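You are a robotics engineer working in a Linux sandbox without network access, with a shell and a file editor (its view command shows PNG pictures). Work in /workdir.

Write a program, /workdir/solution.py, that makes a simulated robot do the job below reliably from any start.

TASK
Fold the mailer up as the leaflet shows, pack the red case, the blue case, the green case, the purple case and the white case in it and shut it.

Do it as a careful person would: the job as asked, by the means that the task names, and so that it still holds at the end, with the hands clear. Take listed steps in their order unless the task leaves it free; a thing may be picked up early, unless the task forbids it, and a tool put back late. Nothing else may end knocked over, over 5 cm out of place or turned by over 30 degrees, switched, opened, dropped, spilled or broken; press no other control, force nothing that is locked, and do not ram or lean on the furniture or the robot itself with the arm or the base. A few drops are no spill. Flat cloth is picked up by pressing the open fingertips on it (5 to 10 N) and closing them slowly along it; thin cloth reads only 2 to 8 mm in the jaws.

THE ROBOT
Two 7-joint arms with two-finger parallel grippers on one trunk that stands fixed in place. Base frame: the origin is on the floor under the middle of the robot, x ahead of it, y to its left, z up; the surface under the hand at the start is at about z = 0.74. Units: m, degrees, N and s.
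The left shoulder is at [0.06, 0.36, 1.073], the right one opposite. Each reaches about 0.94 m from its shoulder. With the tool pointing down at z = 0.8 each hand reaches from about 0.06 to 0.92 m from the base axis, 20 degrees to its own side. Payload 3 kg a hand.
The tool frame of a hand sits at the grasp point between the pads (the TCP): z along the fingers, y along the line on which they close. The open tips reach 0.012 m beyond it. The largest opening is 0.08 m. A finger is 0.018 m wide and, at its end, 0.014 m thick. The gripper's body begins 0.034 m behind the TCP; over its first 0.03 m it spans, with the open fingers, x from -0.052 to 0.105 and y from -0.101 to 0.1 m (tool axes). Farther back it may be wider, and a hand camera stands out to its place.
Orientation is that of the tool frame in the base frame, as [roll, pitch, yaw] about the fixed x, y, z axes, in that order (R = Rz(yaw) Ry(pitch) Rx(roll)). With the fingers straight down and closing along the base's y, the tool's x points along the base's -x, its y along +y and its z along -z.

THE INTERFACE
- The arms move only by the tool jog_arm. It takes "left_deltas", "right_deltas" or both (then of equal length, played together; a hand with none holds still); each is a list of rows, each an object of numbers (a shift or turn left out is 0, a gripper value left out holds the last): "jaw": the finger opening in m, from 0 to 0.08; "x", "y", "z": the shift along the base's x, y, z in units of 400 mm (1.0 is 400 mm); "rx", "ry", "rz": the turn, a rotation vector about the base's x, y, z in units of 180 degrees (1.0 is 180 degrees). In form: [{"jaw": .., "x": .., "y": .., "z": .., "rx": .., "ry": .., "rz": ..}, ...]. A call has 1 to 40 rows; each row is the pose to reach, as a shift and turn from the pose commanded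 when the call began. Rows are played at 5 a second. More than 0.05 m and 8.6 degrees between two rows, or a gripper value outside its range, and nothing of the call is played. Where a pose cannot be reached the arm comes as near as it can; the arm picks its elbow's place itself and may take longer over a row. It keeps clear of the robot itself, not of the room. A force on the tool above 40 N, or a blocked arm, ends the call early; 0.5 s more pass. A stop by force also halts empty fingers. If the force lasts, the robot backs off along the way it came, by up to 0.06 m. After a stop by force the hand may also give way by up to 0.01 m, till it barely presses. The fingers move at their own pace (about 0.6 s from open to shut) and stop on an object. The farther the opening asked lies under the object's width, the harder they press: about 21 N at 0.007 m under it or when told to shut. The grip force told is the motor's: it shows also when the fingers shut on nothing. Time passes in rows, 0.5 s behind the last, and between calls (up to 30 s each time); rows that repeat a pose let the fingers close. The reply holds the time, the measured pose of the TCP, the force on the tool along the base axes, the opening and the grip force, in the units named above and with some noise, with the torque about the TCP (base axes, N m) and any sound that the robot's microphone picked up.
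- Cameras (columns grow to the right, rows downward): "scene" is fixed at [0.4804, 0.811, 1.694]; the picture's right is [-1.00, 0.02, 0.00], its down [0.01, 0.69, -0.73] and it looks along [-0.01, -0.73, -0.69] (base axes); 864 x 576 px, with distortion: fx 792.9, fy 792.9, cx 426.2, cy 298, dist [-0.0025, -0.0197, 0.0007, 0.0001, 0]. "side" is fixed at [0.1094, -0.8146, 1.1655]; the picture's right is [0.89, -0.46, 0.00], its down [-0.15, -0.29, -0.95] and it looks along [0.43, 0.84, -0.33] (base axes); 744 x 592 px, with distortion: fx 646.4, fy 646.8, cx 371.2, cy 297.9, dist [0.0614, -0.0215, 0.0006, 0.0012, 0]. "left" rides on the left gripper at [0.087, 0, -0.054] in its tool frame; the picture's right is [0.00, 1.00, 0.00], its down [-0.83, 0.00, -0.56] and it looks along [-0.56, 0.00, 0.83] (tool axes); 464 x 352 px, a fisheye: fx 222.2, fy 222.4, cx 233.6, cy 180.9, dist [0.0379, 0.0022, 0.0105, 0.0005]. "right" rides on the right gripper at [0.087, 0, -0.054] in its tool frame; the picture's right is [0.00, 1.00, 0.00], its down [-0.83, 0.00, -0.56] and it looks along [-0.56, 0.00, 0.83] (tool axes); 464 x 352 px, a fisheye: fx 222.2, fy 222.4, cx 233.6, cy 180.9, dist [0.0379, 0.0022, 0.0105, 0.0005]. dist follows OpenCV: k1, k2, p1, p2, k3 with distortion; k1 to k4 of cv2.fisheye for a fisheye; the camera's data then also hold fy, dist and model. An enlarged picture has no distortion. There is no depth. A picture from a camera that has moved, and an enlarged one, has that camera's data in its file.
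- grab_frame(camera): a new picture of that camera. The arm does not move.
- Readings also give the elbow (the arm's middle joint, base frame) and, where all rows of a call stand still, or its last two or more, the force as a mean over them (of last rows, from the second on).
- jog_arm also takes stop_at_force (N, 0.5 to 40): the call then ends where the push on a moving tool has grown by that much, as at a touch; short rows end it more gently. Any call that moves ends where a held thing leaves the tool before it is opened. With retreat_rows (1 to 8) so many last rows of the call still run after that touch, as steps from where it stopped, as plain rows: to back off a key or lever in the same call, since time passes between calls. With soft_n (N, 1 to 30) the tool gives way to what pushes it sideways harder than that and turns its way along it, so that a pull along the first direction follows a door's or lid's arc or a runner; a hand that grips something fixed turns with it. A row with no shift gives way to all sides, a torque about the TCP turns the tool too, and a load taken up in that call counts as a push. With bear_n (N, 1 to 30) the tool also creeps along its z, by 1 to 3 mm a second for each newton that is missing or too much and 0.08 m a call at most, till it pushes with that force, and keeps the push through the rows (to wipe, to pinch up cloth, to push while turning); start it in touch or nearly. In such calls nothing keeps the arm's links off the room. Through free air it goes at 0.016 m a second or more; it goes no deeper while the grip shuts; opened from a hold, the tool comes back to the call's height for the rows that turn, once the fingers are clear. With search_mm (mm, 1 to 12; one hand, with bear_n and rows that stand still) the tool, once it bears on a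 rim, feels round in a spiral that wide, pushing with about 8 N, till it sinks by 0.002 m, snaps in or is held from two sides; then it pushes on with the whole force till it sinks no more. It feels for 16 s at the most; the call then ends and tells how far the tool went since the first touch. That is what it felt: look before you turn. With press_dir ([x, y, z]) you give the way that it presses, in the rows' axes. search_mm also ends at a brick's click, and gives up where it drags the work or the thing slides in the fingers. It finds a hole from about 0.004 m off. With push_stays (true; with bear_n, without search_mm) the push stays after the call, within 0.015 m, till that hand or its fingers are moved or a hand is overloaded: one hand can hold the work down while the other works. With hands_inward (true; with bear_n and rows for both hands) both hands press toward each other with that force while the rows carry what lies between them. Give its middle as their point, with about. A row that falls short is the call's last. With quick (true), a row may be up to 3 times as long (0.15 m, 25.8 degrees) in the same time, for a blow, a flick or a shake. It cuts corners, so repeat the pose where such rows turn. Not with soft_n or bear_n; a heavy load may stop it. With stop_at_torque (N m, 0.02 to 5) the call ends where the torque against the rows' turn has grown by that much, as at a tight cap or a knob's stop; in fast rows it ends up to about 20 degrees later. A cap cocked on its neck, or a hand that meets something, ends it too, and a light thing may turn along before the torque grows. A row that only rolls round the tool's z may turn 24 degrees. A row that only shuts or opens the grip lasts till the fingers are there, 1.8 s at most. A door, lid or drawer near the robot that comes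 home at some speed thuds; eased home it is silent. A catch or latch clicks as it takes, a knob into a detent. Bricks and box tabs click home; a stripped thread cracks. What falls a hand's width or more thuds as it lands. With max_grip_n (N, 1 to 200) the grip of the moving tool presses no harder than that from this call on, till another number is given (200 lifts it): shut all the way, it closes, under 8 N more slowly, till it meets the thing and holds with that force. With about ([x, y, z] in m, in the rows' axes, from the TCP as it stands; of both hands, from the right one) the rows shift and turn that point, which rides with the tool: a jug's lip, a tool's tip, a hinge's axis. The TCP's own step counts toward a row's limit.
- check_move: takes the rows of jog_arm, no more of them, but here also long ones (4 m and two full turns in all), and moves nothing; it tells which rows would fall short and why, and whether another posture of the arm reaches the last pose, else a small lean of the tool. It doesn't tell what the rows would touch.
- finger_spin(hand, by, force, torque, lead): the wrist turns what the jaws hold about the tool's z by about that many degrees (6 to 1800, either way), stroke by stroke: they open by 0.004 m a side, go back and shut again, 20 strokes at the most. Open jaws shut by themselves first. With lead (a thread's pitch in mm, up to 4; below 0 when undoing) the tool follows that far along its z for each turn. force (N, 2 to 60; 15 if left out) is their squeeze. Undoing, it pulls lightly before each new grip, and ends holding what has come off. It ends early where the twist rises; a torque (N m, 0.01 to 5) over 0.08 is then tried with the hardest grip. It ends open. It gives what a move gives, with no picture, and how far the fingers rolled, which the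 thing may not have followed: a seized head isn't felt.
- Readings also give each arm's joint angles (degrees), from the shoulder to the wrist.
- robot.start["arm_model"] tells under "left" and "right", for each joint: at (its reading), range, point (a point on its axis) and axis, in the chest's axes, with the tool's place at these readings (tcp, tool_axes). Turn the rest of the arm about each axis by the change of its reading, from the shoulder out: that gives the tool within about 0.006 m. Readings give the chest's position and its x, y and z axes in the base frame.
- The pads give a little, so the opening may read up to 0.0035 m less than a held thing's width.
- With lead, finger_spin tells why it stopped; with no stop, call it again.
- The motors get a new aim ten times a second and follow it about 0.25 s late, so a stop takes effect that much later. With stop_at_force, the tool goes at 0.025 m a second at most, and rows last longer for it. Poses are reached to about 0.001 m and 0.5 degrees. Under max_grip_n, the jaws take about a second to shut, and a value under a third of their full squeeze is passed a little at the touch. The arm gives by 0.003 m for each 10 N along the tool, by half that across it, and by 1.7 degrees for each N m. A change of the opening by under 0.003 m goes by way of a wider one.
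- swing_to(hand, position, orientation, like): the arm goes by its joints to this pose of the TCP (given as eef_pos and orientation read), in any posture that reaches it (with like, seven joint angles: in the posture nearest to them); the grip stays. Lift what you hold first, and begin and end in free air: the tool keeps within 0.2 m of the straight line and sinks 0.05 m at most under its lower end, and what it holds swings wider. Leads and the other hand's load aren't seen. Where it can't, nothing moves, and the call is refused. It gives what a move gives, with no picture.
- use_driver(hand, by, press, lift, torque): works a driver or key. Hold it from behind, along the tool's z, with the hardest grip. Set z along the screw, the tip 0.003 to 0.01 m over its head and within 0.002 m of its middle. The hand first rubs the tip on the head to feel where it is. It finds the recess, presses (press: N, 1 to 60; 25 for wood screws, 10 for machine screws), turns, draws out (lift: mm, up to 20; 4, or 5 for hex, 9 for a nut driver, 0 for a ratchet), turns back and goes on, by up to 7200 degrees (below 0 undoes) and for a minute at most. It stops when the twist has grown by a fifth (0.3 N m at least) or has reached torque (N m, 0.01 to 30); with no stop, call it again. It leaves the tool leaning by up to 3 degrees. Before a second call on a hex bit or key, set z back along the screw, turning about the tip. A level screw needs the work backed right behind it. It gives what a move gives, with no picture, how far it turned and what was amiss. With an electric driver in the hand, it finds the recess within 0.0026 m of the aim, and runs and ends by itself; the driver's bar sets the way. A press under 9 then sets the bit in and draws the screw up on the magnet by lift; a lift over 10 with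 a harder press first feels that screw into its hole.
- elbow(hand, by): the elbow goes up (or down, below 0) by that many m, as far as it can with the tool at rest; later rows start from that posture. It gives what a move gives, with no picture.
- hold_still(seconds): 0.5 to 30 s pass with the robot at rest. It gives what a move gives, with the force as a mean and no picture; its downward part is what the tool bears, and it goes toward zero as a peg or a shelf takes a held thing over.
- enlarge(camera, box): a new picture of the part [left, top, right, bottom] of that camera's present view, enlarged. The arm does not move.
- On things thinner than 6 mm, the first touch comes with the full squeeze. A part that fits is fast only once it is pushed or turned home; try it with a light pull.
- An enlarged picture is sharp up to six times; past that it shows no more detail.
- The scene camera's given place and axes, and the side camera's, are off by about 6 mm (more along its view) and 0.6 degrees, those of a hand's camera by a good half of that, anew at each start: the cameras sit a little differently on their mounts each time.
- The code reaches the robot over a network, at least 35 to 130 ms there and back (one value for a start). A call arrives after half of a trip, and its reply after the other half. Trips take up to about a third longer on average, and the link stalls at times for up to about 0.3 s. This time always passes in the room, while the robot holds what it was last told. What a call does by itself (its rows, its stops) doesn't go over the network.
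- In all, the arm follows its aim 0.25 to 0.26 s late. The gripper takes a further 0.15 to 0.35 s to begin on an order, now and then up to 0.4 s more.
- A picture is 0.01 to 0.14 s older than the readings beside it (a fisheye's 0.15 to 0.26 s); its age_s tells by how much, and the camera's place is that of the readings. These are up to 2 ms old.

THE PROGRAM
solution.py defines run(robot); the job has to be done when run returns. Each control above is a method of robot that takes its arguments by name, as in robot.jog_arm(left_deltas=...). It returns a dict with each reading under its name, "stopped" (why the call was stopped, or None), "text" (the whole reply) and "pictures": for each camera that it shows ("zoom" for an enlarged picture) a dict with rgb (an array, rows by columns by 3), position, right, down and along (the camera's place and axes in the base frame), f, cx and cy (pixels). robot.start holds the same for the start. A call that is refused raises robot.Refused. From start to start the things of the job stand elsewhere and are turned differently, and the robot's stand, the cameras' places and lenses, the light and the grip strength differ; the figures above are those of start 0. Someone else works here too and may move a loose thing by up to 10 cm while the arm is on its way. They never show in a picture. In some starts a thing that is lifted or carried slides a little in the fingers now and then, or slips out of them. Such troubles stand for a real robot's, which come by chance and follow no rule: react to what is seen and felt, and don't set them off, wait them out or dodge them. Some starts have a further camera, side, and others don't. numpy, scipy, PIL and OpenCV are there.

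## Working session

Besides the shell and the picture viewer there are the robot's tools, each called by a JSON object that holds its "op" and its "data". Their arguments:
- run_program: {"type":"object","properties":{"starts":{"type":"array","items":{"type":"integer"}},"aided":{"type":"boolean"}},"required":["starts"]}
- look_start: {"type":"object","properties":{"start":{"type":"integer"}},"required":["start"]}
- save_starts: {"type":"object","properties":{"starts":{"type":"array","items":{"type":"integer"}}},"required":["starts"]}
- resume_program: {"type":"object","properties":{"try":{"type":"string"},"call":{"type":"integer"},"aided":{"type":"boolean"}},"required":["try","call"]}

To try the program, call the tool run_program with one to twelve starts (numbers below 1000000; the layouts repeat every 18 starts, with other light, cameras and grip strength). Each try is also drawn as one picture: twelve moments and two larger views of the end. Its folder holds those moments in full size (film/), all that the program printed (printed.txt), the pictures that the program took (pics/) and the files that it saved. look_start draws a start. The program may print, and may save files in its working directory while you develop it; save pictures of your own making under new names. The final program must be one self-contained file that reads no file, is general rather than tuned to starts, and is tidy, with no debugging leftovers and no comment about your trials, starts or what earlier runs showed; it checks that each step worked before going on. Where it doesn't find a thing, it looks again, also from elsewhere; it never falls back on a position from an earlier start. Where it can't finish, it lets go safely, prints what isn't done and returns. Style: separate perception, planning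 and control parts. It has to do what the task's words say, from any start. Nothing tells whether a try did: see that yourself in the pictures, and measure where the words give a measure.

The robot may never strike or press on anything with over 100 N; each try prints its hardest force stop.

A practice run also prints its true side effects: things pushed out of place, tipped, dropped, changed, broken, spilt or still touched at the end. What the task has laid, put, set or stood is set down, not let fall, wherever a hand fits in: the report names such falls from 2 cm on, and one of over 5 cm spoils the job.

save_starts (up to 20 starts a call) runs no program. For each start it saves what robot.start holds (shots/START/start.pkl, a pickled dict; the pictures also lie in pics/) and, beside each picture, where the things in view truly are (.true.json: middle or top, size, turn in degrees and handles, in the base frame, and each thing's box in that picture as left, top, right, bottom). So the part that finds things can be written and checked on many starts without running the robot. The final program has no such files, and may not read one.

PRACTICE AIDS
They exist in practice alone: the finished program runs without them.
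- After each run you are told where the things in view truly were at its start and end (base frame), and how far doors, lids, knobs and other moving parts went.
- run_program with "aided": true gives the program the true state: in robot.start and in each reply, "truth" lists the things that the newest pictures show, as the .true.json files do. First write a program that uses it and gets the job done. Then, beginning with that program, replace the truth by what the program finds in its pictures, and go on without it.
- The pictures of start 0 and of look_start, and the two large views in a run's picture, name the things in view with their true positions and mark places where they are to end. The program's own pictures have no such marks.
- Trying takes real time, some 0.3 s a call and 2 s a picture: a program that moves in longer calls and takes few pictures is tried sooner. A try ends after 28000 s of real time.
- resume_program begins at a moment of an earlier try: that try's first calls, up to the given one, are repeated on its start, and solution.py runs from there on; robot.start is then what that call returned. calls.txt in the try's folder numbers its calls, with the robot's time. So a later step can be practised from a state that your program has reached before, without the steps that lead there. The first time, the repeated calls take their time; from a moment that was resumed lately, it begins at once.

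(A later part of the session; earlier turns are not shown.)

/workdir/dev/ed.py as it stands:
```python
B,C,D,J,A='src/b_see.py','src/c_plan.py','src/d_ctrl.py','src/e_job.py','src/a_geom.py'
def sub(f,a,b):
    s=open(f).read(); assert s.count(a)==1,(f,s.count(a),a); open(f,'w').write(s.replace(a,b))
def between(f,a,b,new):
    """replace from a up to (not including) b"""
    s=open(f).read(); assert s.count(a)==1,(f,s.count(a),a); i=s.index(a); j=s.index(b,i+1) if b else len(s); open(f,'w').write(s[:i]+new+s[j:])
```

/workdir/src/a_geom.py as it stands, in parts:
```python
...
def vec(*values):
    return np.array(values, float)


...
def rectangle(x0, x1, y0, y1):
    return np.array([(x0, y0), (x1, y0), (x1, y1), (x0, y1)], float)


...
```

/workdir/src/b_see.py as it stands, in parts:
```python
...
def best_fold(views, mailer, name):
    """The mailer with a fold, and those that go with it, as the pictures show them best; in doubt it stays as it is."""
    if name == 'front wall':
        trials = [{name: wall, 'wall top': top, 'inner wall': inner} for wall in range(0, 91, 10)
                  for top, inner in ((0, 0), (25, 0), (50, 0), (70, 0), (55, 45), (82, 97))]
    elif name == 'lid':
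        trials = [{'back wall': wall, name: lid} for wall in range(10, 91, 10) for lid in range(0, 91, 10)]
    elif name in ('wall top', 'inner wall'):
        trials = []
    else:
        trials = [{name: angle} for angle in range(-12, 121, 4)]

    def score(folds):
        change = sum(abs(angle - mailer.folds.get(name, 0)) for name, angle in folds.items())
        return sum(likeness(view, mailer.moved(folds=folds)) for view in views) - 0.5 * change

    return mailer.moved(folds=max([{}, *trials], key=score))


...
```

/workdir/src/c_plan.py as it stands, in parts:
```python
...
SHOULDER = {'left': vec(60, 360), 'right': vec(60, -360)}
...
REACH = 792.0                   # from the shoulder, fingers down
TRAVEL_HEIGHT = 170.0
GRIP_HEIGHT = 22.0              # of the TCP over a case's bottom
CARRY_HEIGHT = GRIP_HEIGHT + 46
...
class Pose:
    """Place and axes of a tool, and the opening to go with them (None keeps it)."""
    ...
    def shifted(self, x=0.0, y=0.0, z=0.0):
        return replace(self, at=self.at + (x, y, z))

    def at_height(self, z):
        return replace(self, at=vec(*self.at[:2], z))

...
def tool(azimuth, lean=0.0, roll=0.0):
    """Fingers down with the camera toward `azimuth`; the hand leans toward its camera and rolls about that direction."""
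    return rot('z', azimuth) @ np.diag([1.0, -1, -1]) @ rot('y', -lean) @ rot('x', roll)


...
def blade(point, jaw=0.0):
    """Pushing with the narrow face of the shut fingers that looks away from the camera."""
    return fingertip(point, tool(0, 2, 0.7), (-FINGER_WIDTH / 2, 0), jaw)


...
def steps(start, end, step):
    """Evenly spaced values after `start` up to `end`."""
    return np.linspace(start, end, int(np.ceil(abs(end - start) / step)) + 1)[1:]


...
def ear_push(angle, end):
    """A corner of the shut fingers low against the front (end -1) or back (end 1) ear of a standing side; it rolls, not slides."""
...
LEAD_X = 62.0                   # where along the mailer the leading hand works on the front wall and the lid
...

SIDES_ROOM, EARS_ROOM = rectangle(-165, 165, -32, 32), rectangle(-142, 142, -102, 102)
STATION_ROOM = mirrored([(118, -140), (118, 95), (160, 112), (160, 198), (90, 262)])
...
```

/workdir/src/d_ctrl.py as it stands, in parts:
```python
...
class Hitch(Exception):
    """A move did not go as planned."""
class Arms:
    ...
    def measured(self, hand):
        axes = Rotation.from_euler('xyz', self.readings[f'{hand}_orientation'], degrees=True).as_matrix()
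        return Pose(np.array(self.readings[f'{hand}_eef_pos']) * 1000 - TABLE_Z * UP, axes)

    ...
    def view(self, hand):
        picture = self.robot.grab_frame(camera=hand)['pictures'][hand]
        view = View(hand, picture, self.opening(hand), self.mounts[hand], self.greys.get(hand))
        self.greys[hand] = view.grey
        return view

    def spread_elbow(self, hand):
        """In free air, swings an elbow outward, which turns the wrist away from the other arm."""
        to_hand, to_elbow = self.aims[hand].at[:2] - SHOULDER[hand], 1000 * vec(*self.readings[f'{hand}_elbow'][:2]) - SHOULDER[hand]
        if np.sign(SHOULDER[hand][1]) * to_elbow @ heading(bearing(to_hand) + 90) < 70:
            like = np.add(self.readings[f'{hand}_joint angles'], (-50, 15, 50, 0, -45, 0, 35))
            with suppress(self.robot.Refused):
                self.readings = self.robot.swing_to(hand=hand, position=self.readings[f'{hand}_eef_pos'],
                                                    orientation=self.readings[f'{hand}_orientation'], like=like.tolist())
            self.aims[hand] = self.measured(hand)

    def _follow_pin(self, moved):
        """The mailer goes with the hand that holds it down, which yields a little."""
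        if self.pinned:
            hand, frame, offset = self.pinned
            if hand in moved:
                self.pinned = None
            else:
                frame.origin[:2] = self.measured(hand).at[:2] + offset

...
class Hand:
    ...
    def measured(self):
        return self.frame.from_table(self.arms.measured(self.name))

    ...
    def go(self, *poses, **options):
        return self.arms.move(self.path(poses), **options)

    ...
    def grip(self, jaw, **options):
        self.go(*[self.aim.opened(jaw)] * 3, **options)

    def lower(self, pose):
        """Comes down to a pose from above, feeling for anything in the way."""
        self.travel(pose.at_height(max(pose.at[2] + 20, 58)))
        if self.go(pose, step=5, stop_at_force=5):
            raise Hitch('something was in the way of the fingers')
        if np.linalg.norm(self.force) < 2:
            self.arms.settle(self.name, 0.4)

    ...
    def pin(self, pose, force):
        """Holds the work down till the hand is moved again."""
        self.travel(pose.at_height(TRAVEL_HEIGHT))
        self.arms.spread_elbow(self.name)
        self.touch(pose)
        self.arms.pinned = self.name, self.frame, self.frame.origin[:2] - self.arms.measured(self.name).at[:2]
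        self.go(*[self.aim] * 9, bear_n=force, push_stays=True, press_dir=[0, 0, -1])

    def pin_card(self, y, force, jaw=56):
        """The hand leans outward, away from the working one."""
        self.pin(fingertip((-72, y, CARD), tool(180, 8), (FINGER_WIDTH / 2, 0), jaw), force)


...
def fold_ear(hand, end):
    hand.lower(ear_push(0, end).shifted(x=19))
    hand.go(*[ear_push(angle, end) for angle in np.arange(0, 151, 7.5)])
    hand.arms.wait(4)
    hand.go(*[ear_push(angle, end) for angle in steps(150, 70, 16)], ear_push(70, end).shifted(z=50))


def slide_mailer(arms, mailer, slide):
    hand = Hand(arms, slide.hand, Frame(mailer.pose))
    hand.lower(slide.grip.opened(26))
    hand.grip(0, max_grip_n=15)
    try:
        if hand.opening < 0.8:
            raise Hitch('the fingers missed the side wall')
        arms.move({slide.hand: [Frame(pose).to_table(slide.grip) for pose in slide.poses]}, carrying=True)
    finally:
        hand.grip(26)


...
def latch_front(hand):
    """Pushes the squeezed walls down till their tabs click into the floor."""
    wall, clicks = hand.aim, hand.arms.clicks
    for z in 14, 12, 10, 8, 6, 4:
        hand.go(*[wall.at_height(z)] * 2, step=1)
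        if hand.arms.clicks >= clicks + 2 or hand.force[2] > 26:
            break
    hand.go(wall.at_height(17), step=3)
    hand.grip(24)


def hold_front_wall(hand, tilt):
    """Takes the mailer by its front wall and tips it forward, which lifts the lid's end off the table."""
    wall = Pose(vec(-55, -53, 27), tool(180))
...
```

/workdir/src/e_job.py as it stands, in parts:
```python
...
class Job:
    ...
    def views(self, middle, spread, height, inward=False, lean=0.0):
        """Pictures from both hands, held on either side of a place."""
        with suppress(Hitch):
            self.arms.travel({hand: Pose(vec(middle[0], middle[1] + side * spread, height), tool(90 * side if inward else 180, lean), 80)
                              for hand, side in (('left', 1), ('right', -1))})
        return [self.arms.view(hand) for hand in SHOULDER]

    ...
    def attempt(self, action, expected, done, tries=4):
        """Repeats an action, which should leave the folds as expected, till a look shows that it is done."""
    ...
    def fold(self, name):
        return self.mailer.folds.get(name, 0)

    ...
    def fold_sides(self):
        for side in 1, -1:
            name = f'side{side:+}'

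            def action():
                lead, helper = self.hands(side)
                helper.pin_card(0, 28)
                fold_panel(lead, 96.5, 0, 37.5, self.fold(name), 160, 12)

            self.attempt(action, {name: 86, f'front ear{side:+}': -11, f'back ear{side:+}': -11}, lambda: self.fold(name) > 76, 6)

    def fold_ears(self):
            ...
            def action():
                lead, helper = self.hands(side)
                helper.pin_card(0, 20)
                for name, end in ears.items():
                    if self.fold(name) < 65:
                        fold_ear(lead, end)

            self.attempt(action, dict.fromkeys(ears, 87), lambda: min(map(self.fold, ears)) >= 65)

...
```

```bash
cd /workdir && ./lg 063
```

```text
== 063_start0
  mailer [ 488.1 -113.3  -69.3] edge [343.9 -12.   -2. ] station [427.1 -64.9 -92. ] lead 1
  PRINT Looking again: something was in the way of the fingers
  PRINT Looking again: something was in the way of the fingers
  PRINT Looking again: something was in the way of the fingers
  PRINT Looking again: something was in the way of the fingers
#### FAILED it did not work in 4 tries
  PRINT FAILED it did not work in 4 tries
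  TRUE fw=0 wt=0 iw=-0 bw=0 l=-0 f=0 s+=78 fe+=-29 be+=-28 w+=0 s-=94 fe-=-39 be-=-39 w-=-0 | r[-201.   51.   13.] b[-148.  294.   13.] g[-196.  -39.   13.] p[167. 283.  13.] w[212. 170.  13.]
== 063_start13
  mailer [ 658.7  -95.2 -107.1] edge [500.   0.   0.] station [585. -80. -90.] lead 1
  PRINT Looking again: something was in the way of the fingers
  PRINT Looking again: something was in the way of the fingers
  PRINT Looking again: something was in the way of the fingers
  PRINT Looking again: something was in the way of the fingers
#### FAILED it did not work in 4 tries
  PRINT FAILED it did not work in 4 tries
  TRUE fw=0 wt=-0 iw=-0 bw=0 l=-0 f=0 s+=80 fe+=-34 be+=-36 w+=0 s-=90 fe-=-25 be-=-25 w-=-0 | r[-192.    4.   13.] b[-208.  193.   13.] g[-205.  109.   13.] p[201. 276.  13.] w[235. 148.  13.]
== 063_start3
  mailer [478.7  31.6 104.6] edge [345.6   3.    0.5] station [431.1 -46.2 -89.5] lead 1
  PRINT Looking again: something was in the way of the fingers
  PRINT Looking again: something was in the way of the fingers
  PRINT Looking again: something was in the way of the fingers
  PRINT Looking again: something was in the way of the fingers
#### FAILED it did not work in 4 tries
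  PRINT FAILED it did not work in 4 tries
  TRUE fw=0 wt=-0 iw=-0 bw=0 l=0 f=-0 s+=80 fe+=-36 be+=-38 w+=0 s-=90 fe-=-39 be-=-39 w-=0 | r[-264.  105.   13.] b[-101.  291.   13.] g[-184.  235.   13.] p[234. 164.  13.] w[151. 283.  13.]
== 063_start4
  mailer [547.5  11.3 -76.6] edge [350.   0.   0.] station [435.  35. -90.] lead -1
  PRINT Looking again: something was in the way of the fingers
  PRINT Looking again: something was in the way of the fingers
  PRINT Looking again: something was in the way of the fingers
  PRINT Looking again: something was in the way of the fingers
#### FAILED it did not work in 4 tries
  PRINT FAILED it did not work in 4 tries
  TRUE fw=0 wt=-0 iw=-0 bw=0 l=0 f=0 s+=80 fe+=-29 be+=-36 w+=0 s-=90 fe-=-39 be-=-39 w-=0 | r[-251.  125.   13.] b[-200.  314.   13.] g[-202.  199.   13.] p[216.   1.  13.] w[159. 318.  13.]
```

```bash
cd /workdir && ./lg 063_start4 '1|2|3' 'xxx' | head -60
```

```text
== 063_start4
#### 1 folding up the sides (call 9, 9 s)
10 16s travel<travel |l -65,0.8,171.2 F0,-1,0 j56.2 |r 198,-5.6,198.8 F0,-0,-0 j79.9 | 
11 18s spread_elbow<pin J[[-38, 34, 68, 128, -40, 41, -20], [0, 12, 18, 125, -5, 44, -68]] | 
12 20s travel<travel |l -65,-2.2,58.0 F-0,-0,0 j56.2 | 
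13 22s lower<touch |l -64,0.9,20.8 F0,1,1 j56.2 | 
14 24s touch<pin |l -64,0.2,16.6 F-0,-0,1 j56.2 |  touch
15 26s pin<pin_card |l -63,0.7,15.8 F-6,-4,25 j56.0 | 
16 28s travel<travel |l y0.3 F28 |r 146,-1.1,58.1 F-0,-0,-0 j0.0 | 
17 31s lower<touch |l y0.1 F28 |r 149,-1.9,16.8 F1,-0,1 j0.0 | 
18 33s touch<pry_up |l y0.2 F27 |r 149,-1.2,12.9 F-0,1,2 j0.0 |  touch
19 35s pry_up<fold_panel |l y0.3 F27 |r 142,-1.6,12.7 F4,-2,3 j0.0 | 
20 37s pry_up<fold_panel |l y0.2 F27 |r 142,-1.6,12.7 F10,-2,3 j0.0 | 
21 38s pry_up<fold_panel |l y0.2 F27 |r 142,-1.5,12.8 F12,-1,1 j0.0 | 
22 44s pry_up<fold_panel |l y0.4 F27 |r 127,-1.6,38.1 F-1,0,-1 j0.0 | s+=8 M-0.7,0.7,-76 t0
23 45s pry_up<fold_panel |l y0.2 F28 |r 148,-1.1,32.9 F-0,0,0 j0.0 | 
24 47s fold_panel<fold_sides |l y0.1 F28 |r 146,-1.1,13.4 F0,0,-0 j0.0 | 
25 51s fold_panel<fold_sides |l y0.3 F28 |r 102,-0.1,40.9 F4,-0,1 j0.0 | s+=99
26 54s fold_panel<fold_sides |l y0.2 F28 |r 83,-0.5,30.4 F12,-5,16 j0.0 | s+=145 fe+=-22 be+=-22
27 67s wait<fold_panel |l y1.2 F27 |r y0.4 F9 | s+=156 fe+=-66 be+=-66
28 70s fold_panel<fold_sides |l y0.1 F27 |r 127,-0.1,63.6 F-0,-0,-0 j0.0 | s+=93 fe+=-36 be+=-36
29 72s travel<views |l -127,72.5,165.3 F-0,0,0 j80.0 |r 127,13.5,167.9 F-0,0,0 j80.2 | 
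  FIT 2v matched 0.93 cpu 2.0 err [ 0.5 -0.1 -0.4] s+=97/93 fe+=-12/-36 be+=-36/-36
32 77s travel<travel |l 180,84.3,198.3 F1,-0,1 j80.0 |r -66,1.2,170.1 F1,0,0 j56.1 | 
33 79s spread_elbow<pin J[[-52, 31, 71, 124, -38, 52, -48], [-34, 45, 69, 117, -45, 51, -45]] | 
34 81s travel<travel |r -64,-0.4,58.5 F0,-1,0 j56.1 | 
35 83s lower<touch |r -65,0.2,20.3 F0,-1,1 j56.1 | 
36 85s touch<pin |r -65,-0.2,16.6 F1,0,-0 j56.1 |  touch
37 87s pin<pin_card |r -64,0.2,15.7 F-3,-7,25 j56.1 | 
38 89s travel<travel |l 148,-4.0,55.5 F-1,-0,-0 j0.0 |r y-0.1 F28 | 
39 92s lower<touch |l 148,0.7,15.1 F-0,0,-0 j0.0 |r y0.0 F28 | 
40 94s touch<pry_up |l 148,-0.0,13.1 F-0,-0,0 j0.0 |r y-0.1 F28 |  touch
41 96s pry_up<fold_panel |l 142,0.1,13.1 F7,-1,1 j0.0 |r y-0.1 F28 | 
42 98s pry_up<fold_panel |l 142,0.2,13.1 F12,1,2 j0.0 |r y-0.2 F28 | 
43 103s pry_up<fold_panel |l 127,-0.4,40.2 F-0,0,-0 j0.0 |r y0.2 F27 | s-=6
44 104s pry_up<fold_panel |l 148,-1.4,34.5 F-0,-0,0 j0.0 |r y-0.2 F28 | 
45 106s fold_panel<fold_sides |l 145,0.3,14.1 F-0,-1,0 j0.0 |r y-0.2 F29 | 
46 111s fold_panel<fold_sides |l 101,-0.7,41.4 F4,0,0 j0.0 |r y0.4 F28 | s-=101 M-1.1,0.7,-76 t0
47 114s fold_panel<fold_sides |l 82,-0.2,29.8 F16,-6,17 j0.0 |r y-0.1 F27 | s-=148 fe-=-30 be-=-30
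48 126s wait<fold_panel |l y2.2 F10 |r y2.2 F27 | s-=158 fe-=-69 be-=-69
49 129s fold_panel<fold_sides |l 127,-0.7,63.7 F0,-1,-0 j0.0 |r y0.1 F26 | s-=94 fe-=-39 be-=-39
50 131s travel<views |l -126,73.9,169.6 F0,1,-0 j79.9 |r 127,10.7,164.8 F0,0,-0 j80.0 | 
  FIT 2v matched 0.85 cpu 2.4 err [ 0.1  0.8 -0.7] fe+=-12/-36 s-=99/94 fe-=-11/-39 be-=-5/-39
  CASES  red:[560. 287.] m0.60 e1.0 a13
  CASES  blue:[751. 236.] m0.87 e3.3 a0
#### 2 bringing the mailer to the edge of the table (call 52, 131 s)
53 136s make_way<go_to_station |r 211,-10.7,200.6 F0,0,-1 j80.0 | 
54 140s travel<travel |l -97,-1.3,57.0 F0,0,-0 j26.3 | 
55 142s lower<slide_mailer |l -97,-0.4,28.1 F0,0,0 j26.3 | 
56 145s grip<slide_mailer |l -97,-0.3,28.0 F0,0,0 j2.8 | s-=90
57 148s slide_mailer<go_to_station |l -146,-85.0,28.4 F1,1,-0 j2.8 |  M-52.3,-108.0,-90 t0
58 150s grip<slide_mailer |l -146,-85.1,28.4 F0,-0,0 j25.5 | 
59 154s travel<views |l -129,44.1,169.8 F0,0,0 j80.0 |r 129,44.2,169.2 F-0,0,0 j80.0 | 
  FIT 2v matched 0.81 cpu 0.2 err [ 0.2 -0.  -0.4] fe+=-12/-36 s-=96/90 fe-=-11/-39 be-=-5/-39
#### 3 folding in the ears (call 61, 154 s)
62 156s travel<travel |l -63,0.1,168.9 F0,-1,0 j60.1 |r 179,45.5,198.2 F1,-0,0 j80.0 | 
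63 158s spread_elbow<pin J[[-62, 9, 93, 148, -6, 28, -54], [-64, 26, 91, 140, -36, 47, -36]] | 
64 160s travel<travel |l -63,0.1,57.1 F0,-0,-1 j55.9 | 
65 162s lower<touch |l -64,-0.3,21.3 F1,0,0 j55.9 | 
66 164s touch<pin |l -65,1.0,16.5 F-0,-0,1 j55.9 |  touch
```

```bash
cd /workdir && cat > /tmp/e.py <<'EOF'
exec(open('dev/ed.py').read())
sub(D,"            like = np.add(self.readings[f'{hand}_joint angles'], (-50, 15, 50, 0, -45, 0, 35))\n","            turn, pitch, swivel, elbow, forearm, wrist, flange = self.readings[f'{hand}_joint angles']\n            like = [turn + swivel - 70, max(pitch, 30), 70, elbow, -40, wrist, flange + 0.7 * (forearm + 40)]\n")
sub(D,"like=like.tolist()","like=like")
sub(D,"""    hand.lower(ear_push(0, end).shifted(x=19))
    hand.go(*[""","""    beside = ear_push(0, end).shifted(x=17)
    hand.lower(beside.shifted(y=-55 * end))
    hand.go(beside, step=12)
    hand.go(*[""")
sub(B,"range(-12, 121, 4)","range(-44 if 'ear' in name else 0, 121, 4)")
sub(J,"{name: 86, f'front ear{side:+}': -11, f'back ear{side:+}': -11}","{name: 93, f'front ear{side:+}': -36, f'back ear{side:+}': -36}")
sub(C,"rectangle(-142, 142, -102, 102)","rectangle(-142, 142, -114, 114)")
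EOF
python3 /tmp/e.py && ./mk dev 8
```

```text
(no output)
```

{"op": "run_program", "data": {"starts": [0,4,13], "aided": true}}

```text
start 0: the program ran to its end; ended at 347 s after 137 calls; force stops 0; side effects: none; picture: runs/064_start0/film.png
truly, at the start (base frame, m): mailer middle [0.489, -0.114, 0.741], turned -69.0 degrees; red case middle [0.492, 0.09, 0.753], turned -16.0 degrees; mailer inside top [0.49, -0.113, 0.743], turned -69.0 degrees; blue case middle [0.728, 0.063, 0.753], turned -87.0 degrees; green case middle [0.41, 0.102, 0.753], turned -126.0 degrees; purple case middle [0.701, -0.251, 0.753], turned 151.0 degrees; white case middle [0.586, -0.29, 0.753], turned -14.0 degrees; wooden cloth tray middle [0.564, -0.42, 0.76], turned -90.0 degrees; casting flask middle [0.734, 0.38, 0.816], turned 90.0 degrees; mailer right side middle [0.53, -0.221, 0.741], turned to 0.0 degrees (shut 90.0, open 0.0); mailer right front ear middle [0.459, -0.248, 0.741], turned to 0.0 degrees (shut 90.0, open 0.0); mailer right back ear middle [0.599, -0.194, 0.741], turned to 0.0 degrees (shut 90.0, open 0.0); mailer left lid wing middle [0.589, 0.037, 0.741], turned to 0.0 degrees (shut 90.0, open 0.0); claw ring pattern middle [0.561, 0.387, 0.766], turned -99.0 degrees; mailer right lid wing middle [0.664, -0.159, 0.741], turned to 0.0 degrees (shut 90.0, open 0.0); mailer left back ear middle [0.517, 0.02, 0.741], turned to 0.0 degrees (shut 90.0, open 0.0)
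truly, at the end (base frame, m): mailer middle [0.43, -0.071, 0.742], turned -94.0 degrees; red case middle [0.506, 0.119, 0.753], turned 0.0 degrees; mailer inside top [0.432, -0.071, 0.743], turned -94.0 degrees; blue case middle [0.728, 0.063, 0.753], turned -87.0 degrees; green case middle [0.424, 0.179, 0.753], turned -126.0 degrees; purple case middle [0.701, -0.251, 0.753], turned 151.0 degrees; white case middle [0.586, -0.29, 0.753], turned -14.0 degrees; mailer left side middle [0.438, 0.028, 0.76], turned to 80.4 degrees (shut 90.0, open 0.0); mailer left back ear middle [0.49, 0.003, 0.763], turned to 88.1 degrees (shut 90.0, open 0.0); mailer right back ear middle [0.482, -0.153, 0.762], turned to 76.9 degrees (shut 90.0, open 0.0); mailer right side middle [0.423, -0.169, 0.76], turned to 84.7 degrees (shut 90.0, open 0.0); mailer left front ear middle [0.38, 0.01, 0.763], turned to 81.7 degrees (shut 90.0, open 0.0); mailer right front ear middle [0.368, -0.142, 0.762], turned to 80.9 degrees (shut 90.0, open 0.0); mailer right lid wing middle [0.569, -0.187, 0.742], turned to 0.0 degrees (shut 90.0, open 0.0); mailer left lid wing middle [0.585, 0.023, 0.742], turned to 0.2 degrees (shut 90.0, open 0.0); mailer back wall middle [0.505, -0.077, 0.742], turned to -0.0 degrees (shut 90.0, open 0.0)
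truly, parts that move: mailer right side turns from 90 (shut) to 0 (open) degrees: 0 at the start, 0 to 156.8 on the way, 84.7 at the end; mailer right front ear turns from 90 (shut) to 0 (open) degrees: 0 at the start, -67 to 149.4 on the way, 80.9 at the end; mailer right back ear turns from 90 (shut) to 0 (open) degrees: 0 at the start, -67 to 134.3 on the way, 76.9 at the end; mailer left lid wing turns from 90 (shut) to 0 (open) degrees: 0 at the start, 0 to 0.2 on the way, 0.2 at the end; mailer right lid wing turns from 90 (shut) to 0 (open) degrees: 0 at the start, 0 to 0 on the way, 0 at the end; mailer left back ear turns from 90 (shut) to 0 (open) degrees: 0 at the start, -70.7 to 153.8 on the way, 88.1 at the end; mailer back wall turns from 90 (shut) to 0 (open) degrees: -0 at the start, -0.1 to 0.2 on the way, -0 at the end; mailer lid turns from 90 (shut) to 0 (open) degrees: -0 at the start, -0.1 to -0 on the way, -0 at the end
Looking again: the finger did not meet the front edge
FAILED it did not work in 1 tries

start 4: the program ran to its end; ended at 372 s after 150 calls; force stops 0; side effects: parcel inner is still touched; picture: runs/064_start4/film.png
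truly, at the start (base frame, m): mailer middle [0.547, 0.011, 0.741], turned -76.0 degrees; red case middle [0.559, 0.287, 0.753], turned -109.0 degrees; mailer inside top [0.549, 0.012, 0.743], turned -76.0 degrees; blue case middle [0.748, 0.236, 0.753], turned 63.0 degrees; green case middle [0.633, 0.238, 0.753], turned -141.0 degrees; purple case middle [0.435, -0.18, 0.753], turned -25.0 degrees; white case middle [0.752, -0.123, 0.753], turned 8.0 degrees; mailer right back ear middle [0.647, -0.083, 0.741], turned to 0.0 degrees (shut 90.0, open 0.0); mailer right side middle [0.575, -0.101, 0.741], turned to 0.0 degrees (shut 90.0, open 0.0); mailer right lid wing middle [0.716, -0.056, 0.741], turned to 0.0 degrees (shut 90.0, open 0.0); wooden cloth tray middle [0.564, -0.32, 0.76], turned -90.0 degrees; mailer right front ear middle [0.501, -0.118, 0.741], turned to 0.0 degrees (shut 90.0, open 0.0); mailer back wall middle [0.621, 0.029, 0.741], turned to -0.0 degrees (shut 90.0, open 0.0); mailer lid middle [0.689, 0.045, 0.741], turned to -0.0 degrees (shut 90.0, open 0.0); casting flask middle [0.734, 0.48, 0.816], turned 90.0 degrees; mailer lid flap middle [0.752, 0.061, 0.741], turned to 0.0 degrees (shut 90.0, open 0.0)
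truly, at the end (base frame, m): mailer middle [0.446, 0.041, 0.741], turned -95.0 degrees; red case middle [0.559, 0.287, 0.753], turned -109.0 degrees; mailer inside top [0.447, 0.041, 0.743], turned -95.0 degrees; blue case middle [0.748, 0.236, 0.753], turned 63.0 degrees; green case middle [0.633, 0.238, 0.753], turned -141.0 degrees; purple case middle [0.435, -0.18, 0.753], turned -25.0 degrees; white case middle [0.752, -0.123, 0.753], turned 8.0 degrees; mailer right back ear middle [0.497, -0.041, 0.761], turned to 75.4 degrees (shut 90.0, open 0.0); mailer left front ear middle [0.399, 0.12, 0.761], turned to 88.1 degrees (shut 90.0, open 0.0); mailer inner wall middle [0.402, 0.045, 0.791], turned to 21.3 degrees (shut 90.0, open 0.0); mailer wall top middle [0.384, 0.047, 0.78], turned to 54.2 degrees (shut 90.0, open 0.0); mailer front wall middle [0.385, 0.047, 0.76], turned to 77.5 degrees (shut 90.0, open 0.0); mailer left side middle [0.455, 0.138, 0.76], turned to 87.7 degrees (shut 90.0, open 0.0); mailer back wall middle [0.52, 0.034, 0.741], turned to -0.0 degrees (shut 90.0, open 0.0); mailer right side middle [0.436, -0.056, 0.76], turned to 87.7 degrees (shut 90.0, open 0.0); mailer right lid wing middle [0.582, -0.078, 0.742], turned to 0.2 degrees (shut 90.0, open 0.0)
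truly, parts that move: mailer right back ear turns from 90 (shut) to 0 (open) degrees: 0 at the start, -66.4 to 132 on the way, 75.4 at the end; mailer right side turns from 90 (shut) to 0 (open) degrees: 0 at the start, 0 to 156.6 on the way, 87.7 at the end; mailer right lid wing turns from 90 (shut) to 0 (open) degrees: 0 at the start, 0 to 0.2 on the way, 0.2 at the end; mailer right front ear turns from 90 (shut) to 0 (open) degrees: 0 at the start, -66.4 to 149.8 on the way, 82.7 at the end; mailer back wall turns from 90 (shut) to 0 (open) degrees: -0 at the start, -0 to 2.3 on the way, -0 at the end; mailer lid turns from 90 (shut) to 0 (open) degrees: -0 at the start, -0.1 to 0.1 on the way, -0.1 at the end; mailer lid flap turns from 90 (shut) to 0 (open) degrees: 0 at the start, 0 to 0 on the way, -0 at the end; mailer left back ear turns from 90 (shut) to 0 (open) degrees: 0 at the start, -68.3 to 149.9 on the way, 85.8 at the end
Looking again: the inner wall would not go down
FAILED it did not work in 1 tries

start 13: the program ran to its end; ended at 403 s after 167 calls; force stops 0; side effects: none; picture: runs/064_start13/film.png
truly, at the start (base frame, m): mailer middle [0.659, -0.095, 0.741], turned -107.0 degrees; red case middle [0.594, 0.107, 0.753], turned -44.0 degrees; mailer inside top [0.661, -0.095, 0.743], turned -107.0 degrees; blue case middle [0.77, 0.106, 0.753], turned -120.0 degrees; green case middle [0.7, 0.118, 0.753], turned -161.0 degrees; purple case middle [0.859, -0.291, 0.753], turned -78.0 degrees; white case middle [0.731, -0.323, 0.753], turned -137.0 degrees; mailer right side middle [0.625, -0.205, 0.741], turned to 0.0 degrees (shut 90.0, open 0.0); mailer right back ear middle [0.696, -0.227, 0.741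], turned to 0.0 degrees (shut 90.0, open 0.0); mailer right front ear middle [0.552, -0.182, 0.741], turned to 0.0 degrees (shut 90.0, open 0.0); mailer right lid wing middle [0.769, -0.239, 0.741], turned to 0.0 degrees (shut 90.0, open 0.0); mailer left front ear middle [0.62, 0.037, 0.741], turned to 0.0 degrees (shut 90.0, open 0.0); wooden cloth tray middle [0.714, -0.47, 0.76], turned -90.0 degrees; mailer back wall middle [0.731, -0.117, 0.741], turned to -0.0 degrees (shut 90.0, open 0.0); mailer front wall middle [0.587, -0.073, 0.741], turned to -0.0 degrees (shut 90.0, open 0.0); mailer wall top middle [0.566, -0.066, 0.741], turned to -0.0 degrees (shut 90.0, open 0.0)
truly, at the end (base frame, m): mailer middle [0.601, -0.11, 0.742], turned -88.0 degrees; red case middle [0.594, 0.107, 0.753], turned -44.0 degrees; mailer inside top [0.603, -0.11, 0.743], turned -88.0 degrees; blue case middle [0.785, 0.122, 0.753], turned 90.0 degrees; green case middle [0.7, 0.118, 0.753], turned -161.0 degrees; purple case middle [0.859, -0.291, 0.753], turned -78.0 degrees; white case middle [0.731, -0.323, 0.753], turned -137.0 degrees; mailer right side middle [0.604, -0.207, 0.76], turned to 86.9 degrees (shut 90.0, open 0.0); mailer right back ear middle [0.658, -0.184, 0.761], turned to 85.3 degrees (shut 90.0, open 0.0); mailer left side middle [0.598, -0.012, 0.76], turned to 86.9 degrees (shut 90.0, open 0.0); mailer left back ear middle [0.653, -0.032, 0.761], turned to 88.0 degrees (shut 90.0, open 0.0); mailer right front ear middle [0.548, -0.186, 0.761], turned to 84.9 degrees (shut 90.0, open 0.0); mailer inner wall middle [0.54, -0.112, 0.785], turned to 70.7 degrees (shut 90.0, open 0.0); mailer left front ear middle [0.544, -0.037, 0.761], turned to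 84.8 degrees (shut 90.0, open 0.0); mailer wall top middle [0.523, -0.112, 0.775], turned to 33.4 degrees (shut 90.0, open 0.0); mailer left lid wing middle [0.746, 0.0, 0.742], turned to 0.2 degrees (shut 90.0, open 0.0)
truly, parts that move: mailer right side turns from 90 (shut) to 0 (open) degrees: 0 at the start, 0 to 155.4 on the way, 86.9 at the end; mailer right back ear turns from 90 (shut) to 0 (open) degrees: 0 at the start, -62.8 to 148.8 on the way, 85.3 at the end; mailer right front ear turns from 90 (shut) to 0 (open) degrees: 0 at the start, -62.9 to 146.1 on the way, 84.9 at the end; mailer right lid wing turns from 90 (shut) to 0 (open) degrees: 0 at the start, 0 to 0 on the way, 0 at the end; mailer left front ear turns from 90 (shut) to 0 (open) degrees: 0 at the start, -49.7 to 140 on the way, 84.8 at the end; mailer back wall turns from 90 (shut) to 0 (open) degrees: -0 at the start, -0 to 1.9 on the way, 0.1 at the end; mailer front wall turns from 90 (shut) to 0 (open) degrees: -0 at the start, -0 to 97.2 on the way, 87.8 at the end; mailer wall top turns from 90 (shut) to 0 (open) degrees: -0 at the start, -0.3 to 60.2 on the way, 33.4 at the end
Looking again: the finger slipped over the edge of the card
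FAILED it did not work in 1 tries
```

```bash
cd /workdir && ./lg 064
```

```text
== 064_start0
  mailer [ 488.  -113.7  -69.3] edge [347.   0.   0.] station [432. -70. -90.] lead 1
133 340s raise_front<fold_front |l y85.6 F28 |r 62,-177.0,-5.4 F-0,-1,0 j27.6 |  right hand OOR: row 6 (row 6: the arm would meet the robot's body; short by 0.003 m and 0.0 degrees)
  PRINT Looking again: the finger did not meet the front edge
#### FAILED it did not work in 1 tries
  PRINT FAILED it did not work in 1 tries
  TRUE fw=0 wt=-0 iw=-0 bw=-0 l=-0 f=0 s+=85 fe+=81 be+=77 w+=0 s-=80 fe-=82 be-=88 w-=0 | r[-195.   63.   13.] b[-154.  288.   13.] g[-249.  -23.   13.] p[161. 283.  13.] w[208. 171.  13.]
== 064_start13
  mailer [ 658.6  -95.2 -107.1] edge [500.   0.   0.] station [585. -80. -90.] lead 1
  PRINT Looking again: the finger slipped over the edge of the card
154 386s squeeze_front<fold_front |l y85.6 F29 |r 63,-49.7,17.6 F-0,4,1 j15.7 | fw=90 wt=48 s+=86 stopped in row 4 (right hand): the held thing left the tool; the commanded pose is now the measured on
165 403s travel<views |l -130,43.4,162.1 F0,-0,-0 j79.8 |r 129,45.4,170.2 F-0,1,0 j79.6 | wt=33 iw=71 fe+=85 fe-=85 M27.9,12.3,-88 t0 heard: thud
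#### FAILED it did not work in 1 tries
  PRINT FAILED it did not work in 1 tries
  TRUE fw=88 wt=33 iw=71 bw=0 l=-0 f=-0 s+=87 fe+=85 be+=85 w+=0 s-=87 fe-=85 be-=88 w-=0 | r[-217.    1.   13.] b[-225.  192.   13.] g[-224.  107.   13.] p[190. 252.  13.] w[217. 122.  13.]
== 064_start4
  mailer [547.5  11.4 -76.7] edge [350.   0.   0.] station [435.  35. -90.] lead -1
  PRINT Looking again: the inner wall would not go down
148 372s travel<views |l -63,-36.1,73.2 F0,1,0 j31.8 |r 64,86.1,68.0 F0,1,0 j79.9 | fw=78 wt=54 iw=21 s+=88 M-1.7,14.7,-95 t0 left hand OOR: row 2 (row 2: joint 3, 5, 6 at its end (1 is at the shoulde
#### FAILED it did not work in 1 tries
  PRINT FAILED it did not work in 1 tries
  TRUE fw=78 wt=54 iw=21 bw=0 l=-0 f=-0 s+=88 fe+=83 be+=75 w+=0 s-=88 fe-=88 be-=86 w-=0 | r[-255.   91.   13.] b[-221.  284.   13.] g[-213.  169.   13.] p[221.   8.  13.] w[137. 319.  13.]
```

```bash
cd /workdir && ./lg 064_start13 '3|4' 'travel|lower|touch<' | head -80
```

```text
== 064_start13
#### 3 folding in the ears (call 84, 212 s)
89 224s pin<pin_card |l -65,0.6,15.8 F-4,-5,18 j55.8 | 
92 230s fold_ear<fold_ears |l y0.2 F21 |r 124,-96.5,23.4 F0,-1,0 j0.0 | fe+=-20
93 235s fold_ear<fold_ears |l y1.0 F20 |r 76,-51.4,24.0 F0,0,2 j0.0 | s+=86 fe+=146 M0.1,2.2,-89 t0
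94 239s wait<fold_ear |l y1.9 F20 | 
95 241s fold_ear<fold_ears |l y0.2 F19 |r 71,-85.5,74.1 F0,1,-0 j0.0 | fe+=84
98 248s fold_ear<fold_ears |l y0.1 F22 |r 124,96.0,24.6 F-0,1,0 j0.0 | be+=-22
99 252s fold_ear<fold_ears |l y0.0 F20 |r 76,51.8,24.2 F-0,1,0 j0.0 | s+=82 be+=149
100 257s wait<fold_ear |l y1.8 F20 | 
101 259s fold_ear<fold_ears |l y0.1 F20 |r 70,83.3,73.5 F1,-0,-0 j0.0 | be+=86
  FIT 2v matched 0.95 cpu 2.2 err [-0.1  0.  -0.4] s+=92/81 fe+=81/84 be+=86/86
109 275s pin<pin_card |r -65,0.4,16.1 F-3,-5,18 j56.6 | 
112 281s fold_ear<fold_ears |l 125,-95.6,22.7 F1,-1,-1 j0.3 |r y-0.3 F21 | fe-=-22
113 286s fold_ear<fold_ears |l 76,-51.6,23.6 F-0,-1,2 j0.3 |r y1.7 F20 | s-=85 fe-=140 M-1.3,5.2,-91 t0
114 290s wait<fold_ear |r y2.6 F20 | 
115 292s fold_ear<fold_ears |l 70,-82.6,72.4 F-0,1,-1 j0.3 |r y-0.3 F19 | fe-=80
118 299s fold_ear<fold_ears |l 124,97.2,23.8 F-1,-0,-1 j0.3 |r y-0.3 F20 | 
119 304s fold_ear<fold_ears |l 76,51.6,24.4 F-0,0,-0 j0.3 |r y-0.4 F20 | s-=80 be-=153
120 308s wait<fold_ear |r y2.4 F20 | 
121 310s fold_ear<fold_ears |l 70,83.7,73.3 F-0,0,-1 j0.3 |r y-0.4 F19 | be-=88
  FIT 2v matched 0.96 cpu 2.4 err [-0.6  0.2 -0.3] s+=90/81 s-=93/78 fe-=78/80 be-=88/88
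#### 4 folding and latching the front wall (call 124, 312 s)
129 326s pin<pin_card |l -64,87.1,15.7 F-3,-7,24 j79.8 | 
132 338s raise_front<fold_front |l y86.0 F27 |r 62,-164.9,-7.2 F-0,0,-0 j28.1 |  touch
133 344s raise_front<fold_front |l y87.5 F27 |r 62,-145.0,48.5 F1,-1,-1 j27.9 | fw=28 wt=9 iw=8 M0.9,2.9,-91 t2
134 348s raise_front<fold_front |l y85.9 F27 |r 62,-80.6,77.9 F-1,-2,-0 j27.9 | fw=89 wt=7 fe+=89 M0.9,1.3,-91 t0
135 354s wait<raise_front |l y89.3 F27 | iw=5
136 356s raise_front<fold_front |l y86.0 F27 |r 62,-66.5,74.6 F2,-5,3 j27.8 | fw=95 wt=15 iw=11 fe+=128 s-=78
137 358s raise_front<fold_front |l y85.9 F28 |r 62,-57.4,68.6 F1,-4,4 j27.3 | fw=97 wt=29 s+=79 fe+=139
138 360s raise_front<fold_front |l y86.0 F28 |r 62,-53.3,63.8 F3,-11,18 j27.0 | wt=36 fe+=134
139 362s raise_front<fold_front |l y86.0 F27 |r 62,-50.1,54.1 F3,-9,20 j27.6 | fw=93 wt=51 iw=31 fe+=105
140 363s press_inner_wall<fold_front |l y86.0 F29 |r 62,-42.4,54.5 F-0,-3,4 j32.1 | iw=25 fe+=109
141 365s press_inner_wall<fold_front |l y85.9 F28 |r 62,-39.3,51.7 F3,-6,15 j32.0 | wt=48 iw=44
142 367s press_inner_wall<fold_front |l y85.9 F29 |r 61,-42.8,54.7 F-0,-0,4 j33.0 | iw=34 fe+=98
143 368s press_inner_wall<fold_front |l y85.9 F28 |r 61,-39.8,50.4 F-0,-5,10 j32.2 | iw=47 fe+=101
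144 370s press_inner_wall<fold_front |l y85.9 F28 |r 62,-38.2,43.6 F-0,-4,11 j33.2 | wt=41 iw=74 fe+=96
145 372s press_inner_wall<fold_front |l y85.9 F28 |r 62,-37.7,39.3 F1,-3,9 j34.2 | fw=91 iw=82
146 374s press_inner_wall<fold_front |l y86.0 F28 |r 62,-39.1,35.2 F1,-4,11 j31.8 | iw=90 s+=81 fe+=94
147 376s press_inner_wall<fold_front |l y85.9 F28 |r 62,-39.6,30.2 F-0,-5,12 j31.6 | iw=95
148 378s press_inner_wall<fold_front |l y85.9 F29 |r 62,-39.7,21.8 F0,-5,6 j31.5 | iw=98
149 379s press_inner_wall<fold_front |l y85.9 F29 |r 61,-40.4,18.1 F1,-3,4 j31.0 | fe+=92
150 380s squeeze_front<fold_front |l y85.9 F29 |r 61,-42.3,17.0 F-1,-3,2 j27.7 | fw=88 iw=105 s+=84 fe+=89
151 382s squeeze_front<fold_front |l y85.9 F29 |r 62,-43.9,16.7 F-2,1,1 j23.8 | iw=111
152 383s squeeze_front<fold_front |l y85.9 F29 |r 62,-45.2,15.5 F-3,2,0 j20.8 | wt=44 iw=115
153 384s squeeze_front<fold_front |l y85.7 F29 |r 61,-46.5,15.2 F-4,5,-0 j19.6 | wt=41 iw=119
154 386s squeeze_front<fold_front |l y85.6 F29 |r 63,-49.7,17.6 F-0,4,1 j15.7 | fw=90 wt=48 s+=86 stopped in row 4 (right hand): the held thing left the tool; the commanded pose is now the m
155 388s grip<squeeze_front |l y85.9 F29 |r 63,-51.5,17.1 F1,1,1 j10.4 | wt=54 iw=123
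156 390s fold_front |l -171,62.2,161.9 F1,0,-0 j79.8 | wt=58 s-=87 fe-=90 M-1.3,3.2,-91 t0
157 391s latch_front<fold_front |r 62,-50.0,16.8 F1,-3,7 j8.8 | iw=120
158 392s latch_front<fold_front |r 62,-49.7,16.7 F3,-2,12 j8.8 | 
159 394s latch_front<fold_front |r 62,-49.6,16.5 F3,-6,17 j8.8 | 
160 395s latch_front<fold_front |r 62,-49.4,15.2 F2,-3,19 j8.8 | 
161 396s latch_front<fold_front |r 62,-49.3,15.2 F3,-5,25 j8.8 | 
162 397s latch_front<fold_front |r 61,-49.2,15.1 F1,-7,29 j8.8 | 
163 399s latch_front<fold_front |r 62,-49.9,15.7 F0,1,0 j8.8 | 
164 400s grip<latch_front |r 62,-50.0,15.9 F-0,0,0 j24.4 | fw=88 wt=47 iw=107 M-0.1,-2.8,-92 t0
  FIT 2v matched 0.96 cpu 1.6 err [-0.4  0.5 -0.3] fe-=78/85 fw=46/88 wt=57/33 iw=50/71
```

```bash
cd /workdir && ./lg 064_start4 '4' 'lower|touch<' | cut -c1-260; grep -h ' J\[' runs/064_start4/log.txt runs/064_start0/log.txt | cut -c1-160; grep -h "OOR" runs/064_start4/log.txt | cut -c100-400
```

```text
== 064_start4
#### 4 folding and latching the front wall (call 117, 297 s)
118 302s travel<travel |l 179,31.8,199.7 F0,-0,1 j79.9 |r -65,84.2,168.1 F0,1,-0 j79.9 | 
119 303s travel<travel |r -64,84.6,56.9 F-0,0,0 j79.9 | 
122 310s pin<pin_card |r -64,85.1,15.9 F-6,-5,25 j79.9 | 
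123 313s travel<travel |l 62,-177.3,59.2 F-0,-0,0 j27.6 |r y85.1 F29 | 
125 320s raise_front<fold_front |l 61,-166.0,-5.5 F-1,-0,-0 j27.5 |r y85.1 F28 |  touch
126 326s raise_front<fold_front |l 61,-147.1,50.4 F0,-2,-2 j27.5 |r y86.6 F29 | fw=27 wt=9 iw=7 bw=2 M0.4,2.2,-93 t2
127 330s raise_front<fold_front |l 61,-80.8,80.3 F-3,-2,-0 j27.6 |r y85.0 F27 | fw=89 bw=0 fe-=89 M0.9,0.5,-94 t0
128 335s wait<raise_front |r y87.3 F28 | wt=6 iw=5
129 337s raise_front<fold_front |l 61,-67.0,76.5 F-0,-7,2 j27.4 |r y85.1 F27 | fw=93 wt=16 iw=12 s+=83 fe-=114
130 339s raise_front<fold_front |l 61,-58.0,69.6 F1,-4,2 j27.5 |r y84.9 F28 | wt=34 s-=81 fe-=118
131 342s raise_front<fold_front |l 61,-54.0,63.1 F2,-9,11 j27.5 |r y84.9 F26 | wt=47 fe-=103
132 344s raise_front<fold_front |l 61,-50.1,52.8 F0,-4,14 j27.8 |r y85.0 F26 | wt=67 iw=16
133 345s press_inner_wall<fold_front |l 62,-43.4,54.9 F-1,-3,3 j31.7 |r y84.9 F27 | iw=10 fe-=106
134 347s press_inner_wall<fold_front |l 62,-40.5,52.1 F1,-4,13 j31.4 |r y85.0 F27 | iw=22 s-=83
135 349s press_inner_wall<fold_front |l 62,-39.1,50.2 F4,-7,24 j31.3 |r y84.9 F27 | wt=62 iw=37 fe-=104
136 351s press_inner_wall<fold_front |l 61,-43.2,55.1 F0,-1,3 j31.8 |r y84.9 F30 | fw=91 wt=56 iw=24 fe-=95
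137 353s press_inner_wall<fold_front |l 61,-40.5,51.7 F2,-1,13 j31.8 |r y84.9 F27 | wt=64 iw=27
138 354s press_inner_wall<fold_front |l 61,-38.7,50.2 F2,-4,22 j31.9 |r y84.9 F27 | wt=70 s-=85 fe-=98
139 356s press_inner_wall<fold_front |l 62,-43.0,55.6 F-0,-2,2 j32.3 |r y84.9 F27 | wt=56 iw=23 fe-=93
140 358s press_inner_wall<fold_front |l 61,-40.2,51.9 F1,-2,14 j31.9 |r y84.9 F28 | wt=66 iw=26
141 360s press_inner_wall<fold_front |l 61,-38.6,49.8 F5,-3,24 j32.0 |r y84.9 F29 | wt=70 iw=29
142 362s press_inner_wall<fold_front |l 61,-43.1,55.4 F-1,-2,2 j32.4 |r y84.9 F28 | wt=56 iw=23
143 363s press_inner_wall<fold_front |l 61,-40.2,51.8 F0,-2,14 j31.8 |r y84.9 F27 | wt=66 iw=26
144 365s press_inner_wall<fold_front |l 61,-38.5,50.0 F2,-3,23 j31.9 |r y84.9 F29 | wt=71 s-=87
145 367s press_inner_wall<fold_front |l 61,-43.3,55.2 F1,-1,3 j31.9 |r y84.9 F28 | wt=57 iw=22 fe-=90
146 369s press_inner_wall<fold_front |l 61,-40.1,51.8 F-0,-3,14 j31.8 |r y84.9 F27 | wt=66 iw=26
147 371s press_inner_wall<fold_front |l 61,-38.8,50.0 F1,-3,24 j31.9 |r y84.9 F26 | wt=71
  PRINT Looking again: the inner wall would not go down
148 372s travel<views |l -63,-36.1,73.2 F0,1,0 j31.8 |r 64,86.1,68.0 F0,1,0 j79.9 | fw=78 wt=54 iw=21 s+=88 M-1.7,14.7,-95 t0 left hand OOR: row 2 (row 2: joint 3, 5, 6 at its end (1 is at t
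  FIT 2v matched 0.89 cpu 1.4 err [-0.9  0.5 -0.7] fw=79/78 wt=69/54 iw=0/21
11 19s spread_elbow<pin J[[-37, 31, 66, 129, -37, 39, -22], [0, 12, 18, 125, -6, 44, -68]] | 
33 80s spread_elbow<pin J[[-51, 28, 70, 124, -35, 51, -50], [-30, 39, 63, 118, -37, 46, -50]] | 
63 162s spread_elbow<pin J[[-59, 24, 88, 147, -32, 32, -35], [-66, 14, 93, 141, -21, 41, -47]] | 
98 250s spread_elbow<pin J[[-88, 23, 104, 146, -33, 45, -48], [-39, 25, 78, 140, -35, 34, -22]] | 
21 40s spread_elbow<pin J[[-15, 32, 61, 124, -40, 39, 2], [1, -2, 4, 143, 0, 39, -85]] | 
42 102s spread_elbow<pin J[[-39, 27, 71, 127, -35, 50, -36], [-60, 29, 78, 138, -32, 40, -68]] | 
106 271s spread_elbow<pin J[[-59, 14, 90, 140, -22, 42, -43], [-73, 23, 97, 152, -33, 31, -35]] | 
21 s+=88 M-1.7,14.7,-95 t0 left hand OOR: row 2 (row 2: joint 3, 5, 6 at its end (1 is at the shoulder); short by 0.034 m and 0.0 degrees)
```

```bash
cd /workdir && cat > /tmp/e.py <<'EOF'
exec(open('dev/ed.py').read())
between(D,"    def spread_elbow(","    def _follow_pin(",'''    def swing_elbow(self, hand, swivel):
        """In free air, swings an elbow outward to this angle of the upper arm's joint."""
        turn, pitch, before, elbow, forearm, wrist, flange = self.readings[f'{hand}_joint angles']
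        twist = 0.6 * (ELBOW_UP - swivel)
        like = [turn + before - swivel, max(pitch, 0.4 * swivel), swivel, elbow, twist, wrist, flange + 0.7 * (forearm - twist)]
        with suppress(self.robot.Refused):
            self.readings = self.robot.swing_to(hand=hand, position=self.readings[f'{hand}_eef_pos'],
                                                orientation=self.readings[f'{hand}_orientation'], like=like)
        self.aims[hand] = self.measured(hand)

    def raise_elbows(self):
        for hand in SHOULDER:
            if abs(self.readings[f'{hand}_joint angles'][2] - ELBOW_UP) > 35 and self.aims[hand].at[2] > TRAVEL_HEIGHT - 30:
                self.swing_elbow(hand, ELBOW_UP)

''')
sub(C,"TRAVEL_HEIGHT = 170.0\n","ELBOW_UP, ELBOW_OUT = 10.0, 70.0                # angles of the upper arm's joint; an elbow that is out keeps the wrists apart\nTRAVEL_HEIGHT = 170.0\n")
sub(D,"self.arms.spread_elbow(self.name)","self.arms.swing_elbow(self.name, ELBOW_OUT)")
sub(J,"        return [self.arms.view(hand) for hand in SHOULDER]","        views = [self.arms.view(hand) for hand in SHOULDER]\n        self.arms.raise_elbows()\n        return views")
sub(D,"np.arange(0, 151, 7.5)","np.linspace(0, 158, 22)"); sub(D,"steps(150, 70, 16)","steps(158, 70, 16)")
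sub(D,"def slide_mailer(",'''def right_side(hand):
    """Pushes a side, which gives way when its ears are folded, upright again."""
    hand.lower(blade((116, 0, 26)))
    hand.go(blade((94, 0, 26)), step=2, stop_at_force=3)
    hand.go(blade((108, 0, 26)), blade((108, 0, 50)))


def slide_mailer(''')
sub(J,"""                helper.pin_card(0, 20)
                for name, end in ears.items():
                    if self.fold(name) < 65:
                        fold_ear(lead, end)

            self.attempt(action, dict.fromkeys(ears, 87), lambda: min(map(self.fold, ears)) >= 65)""","""                helper.pin_card(0, 24, 44)
                for name, end in ears.items():
                    if self.fold(name) < 74:
                        fold_ear(lead, end)
                right_side(lead)

            self.attempt(action, dict.fromkeys(ears, 87), lambda: min(map(self.fold, ears)) >= 74)""")
sub(D,"""    hand.go(wall.at_height(17), step=3)
    hand.grip(24)
""","""    hand.go(wall.at_height(17), step=3)
    hand.grip(24)
    hand.go(*[Pose(vec(LEAD_X, -28, 22), tool(0), 80)] * 3, step=8)
    if hand.arms.clicks < clicks + 2:
        raise Hitch('the tabs did not click into the floor')
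""")
EOF
python3 /tmp/e.py && ./mk dev 8
```

```text
(no output)
```

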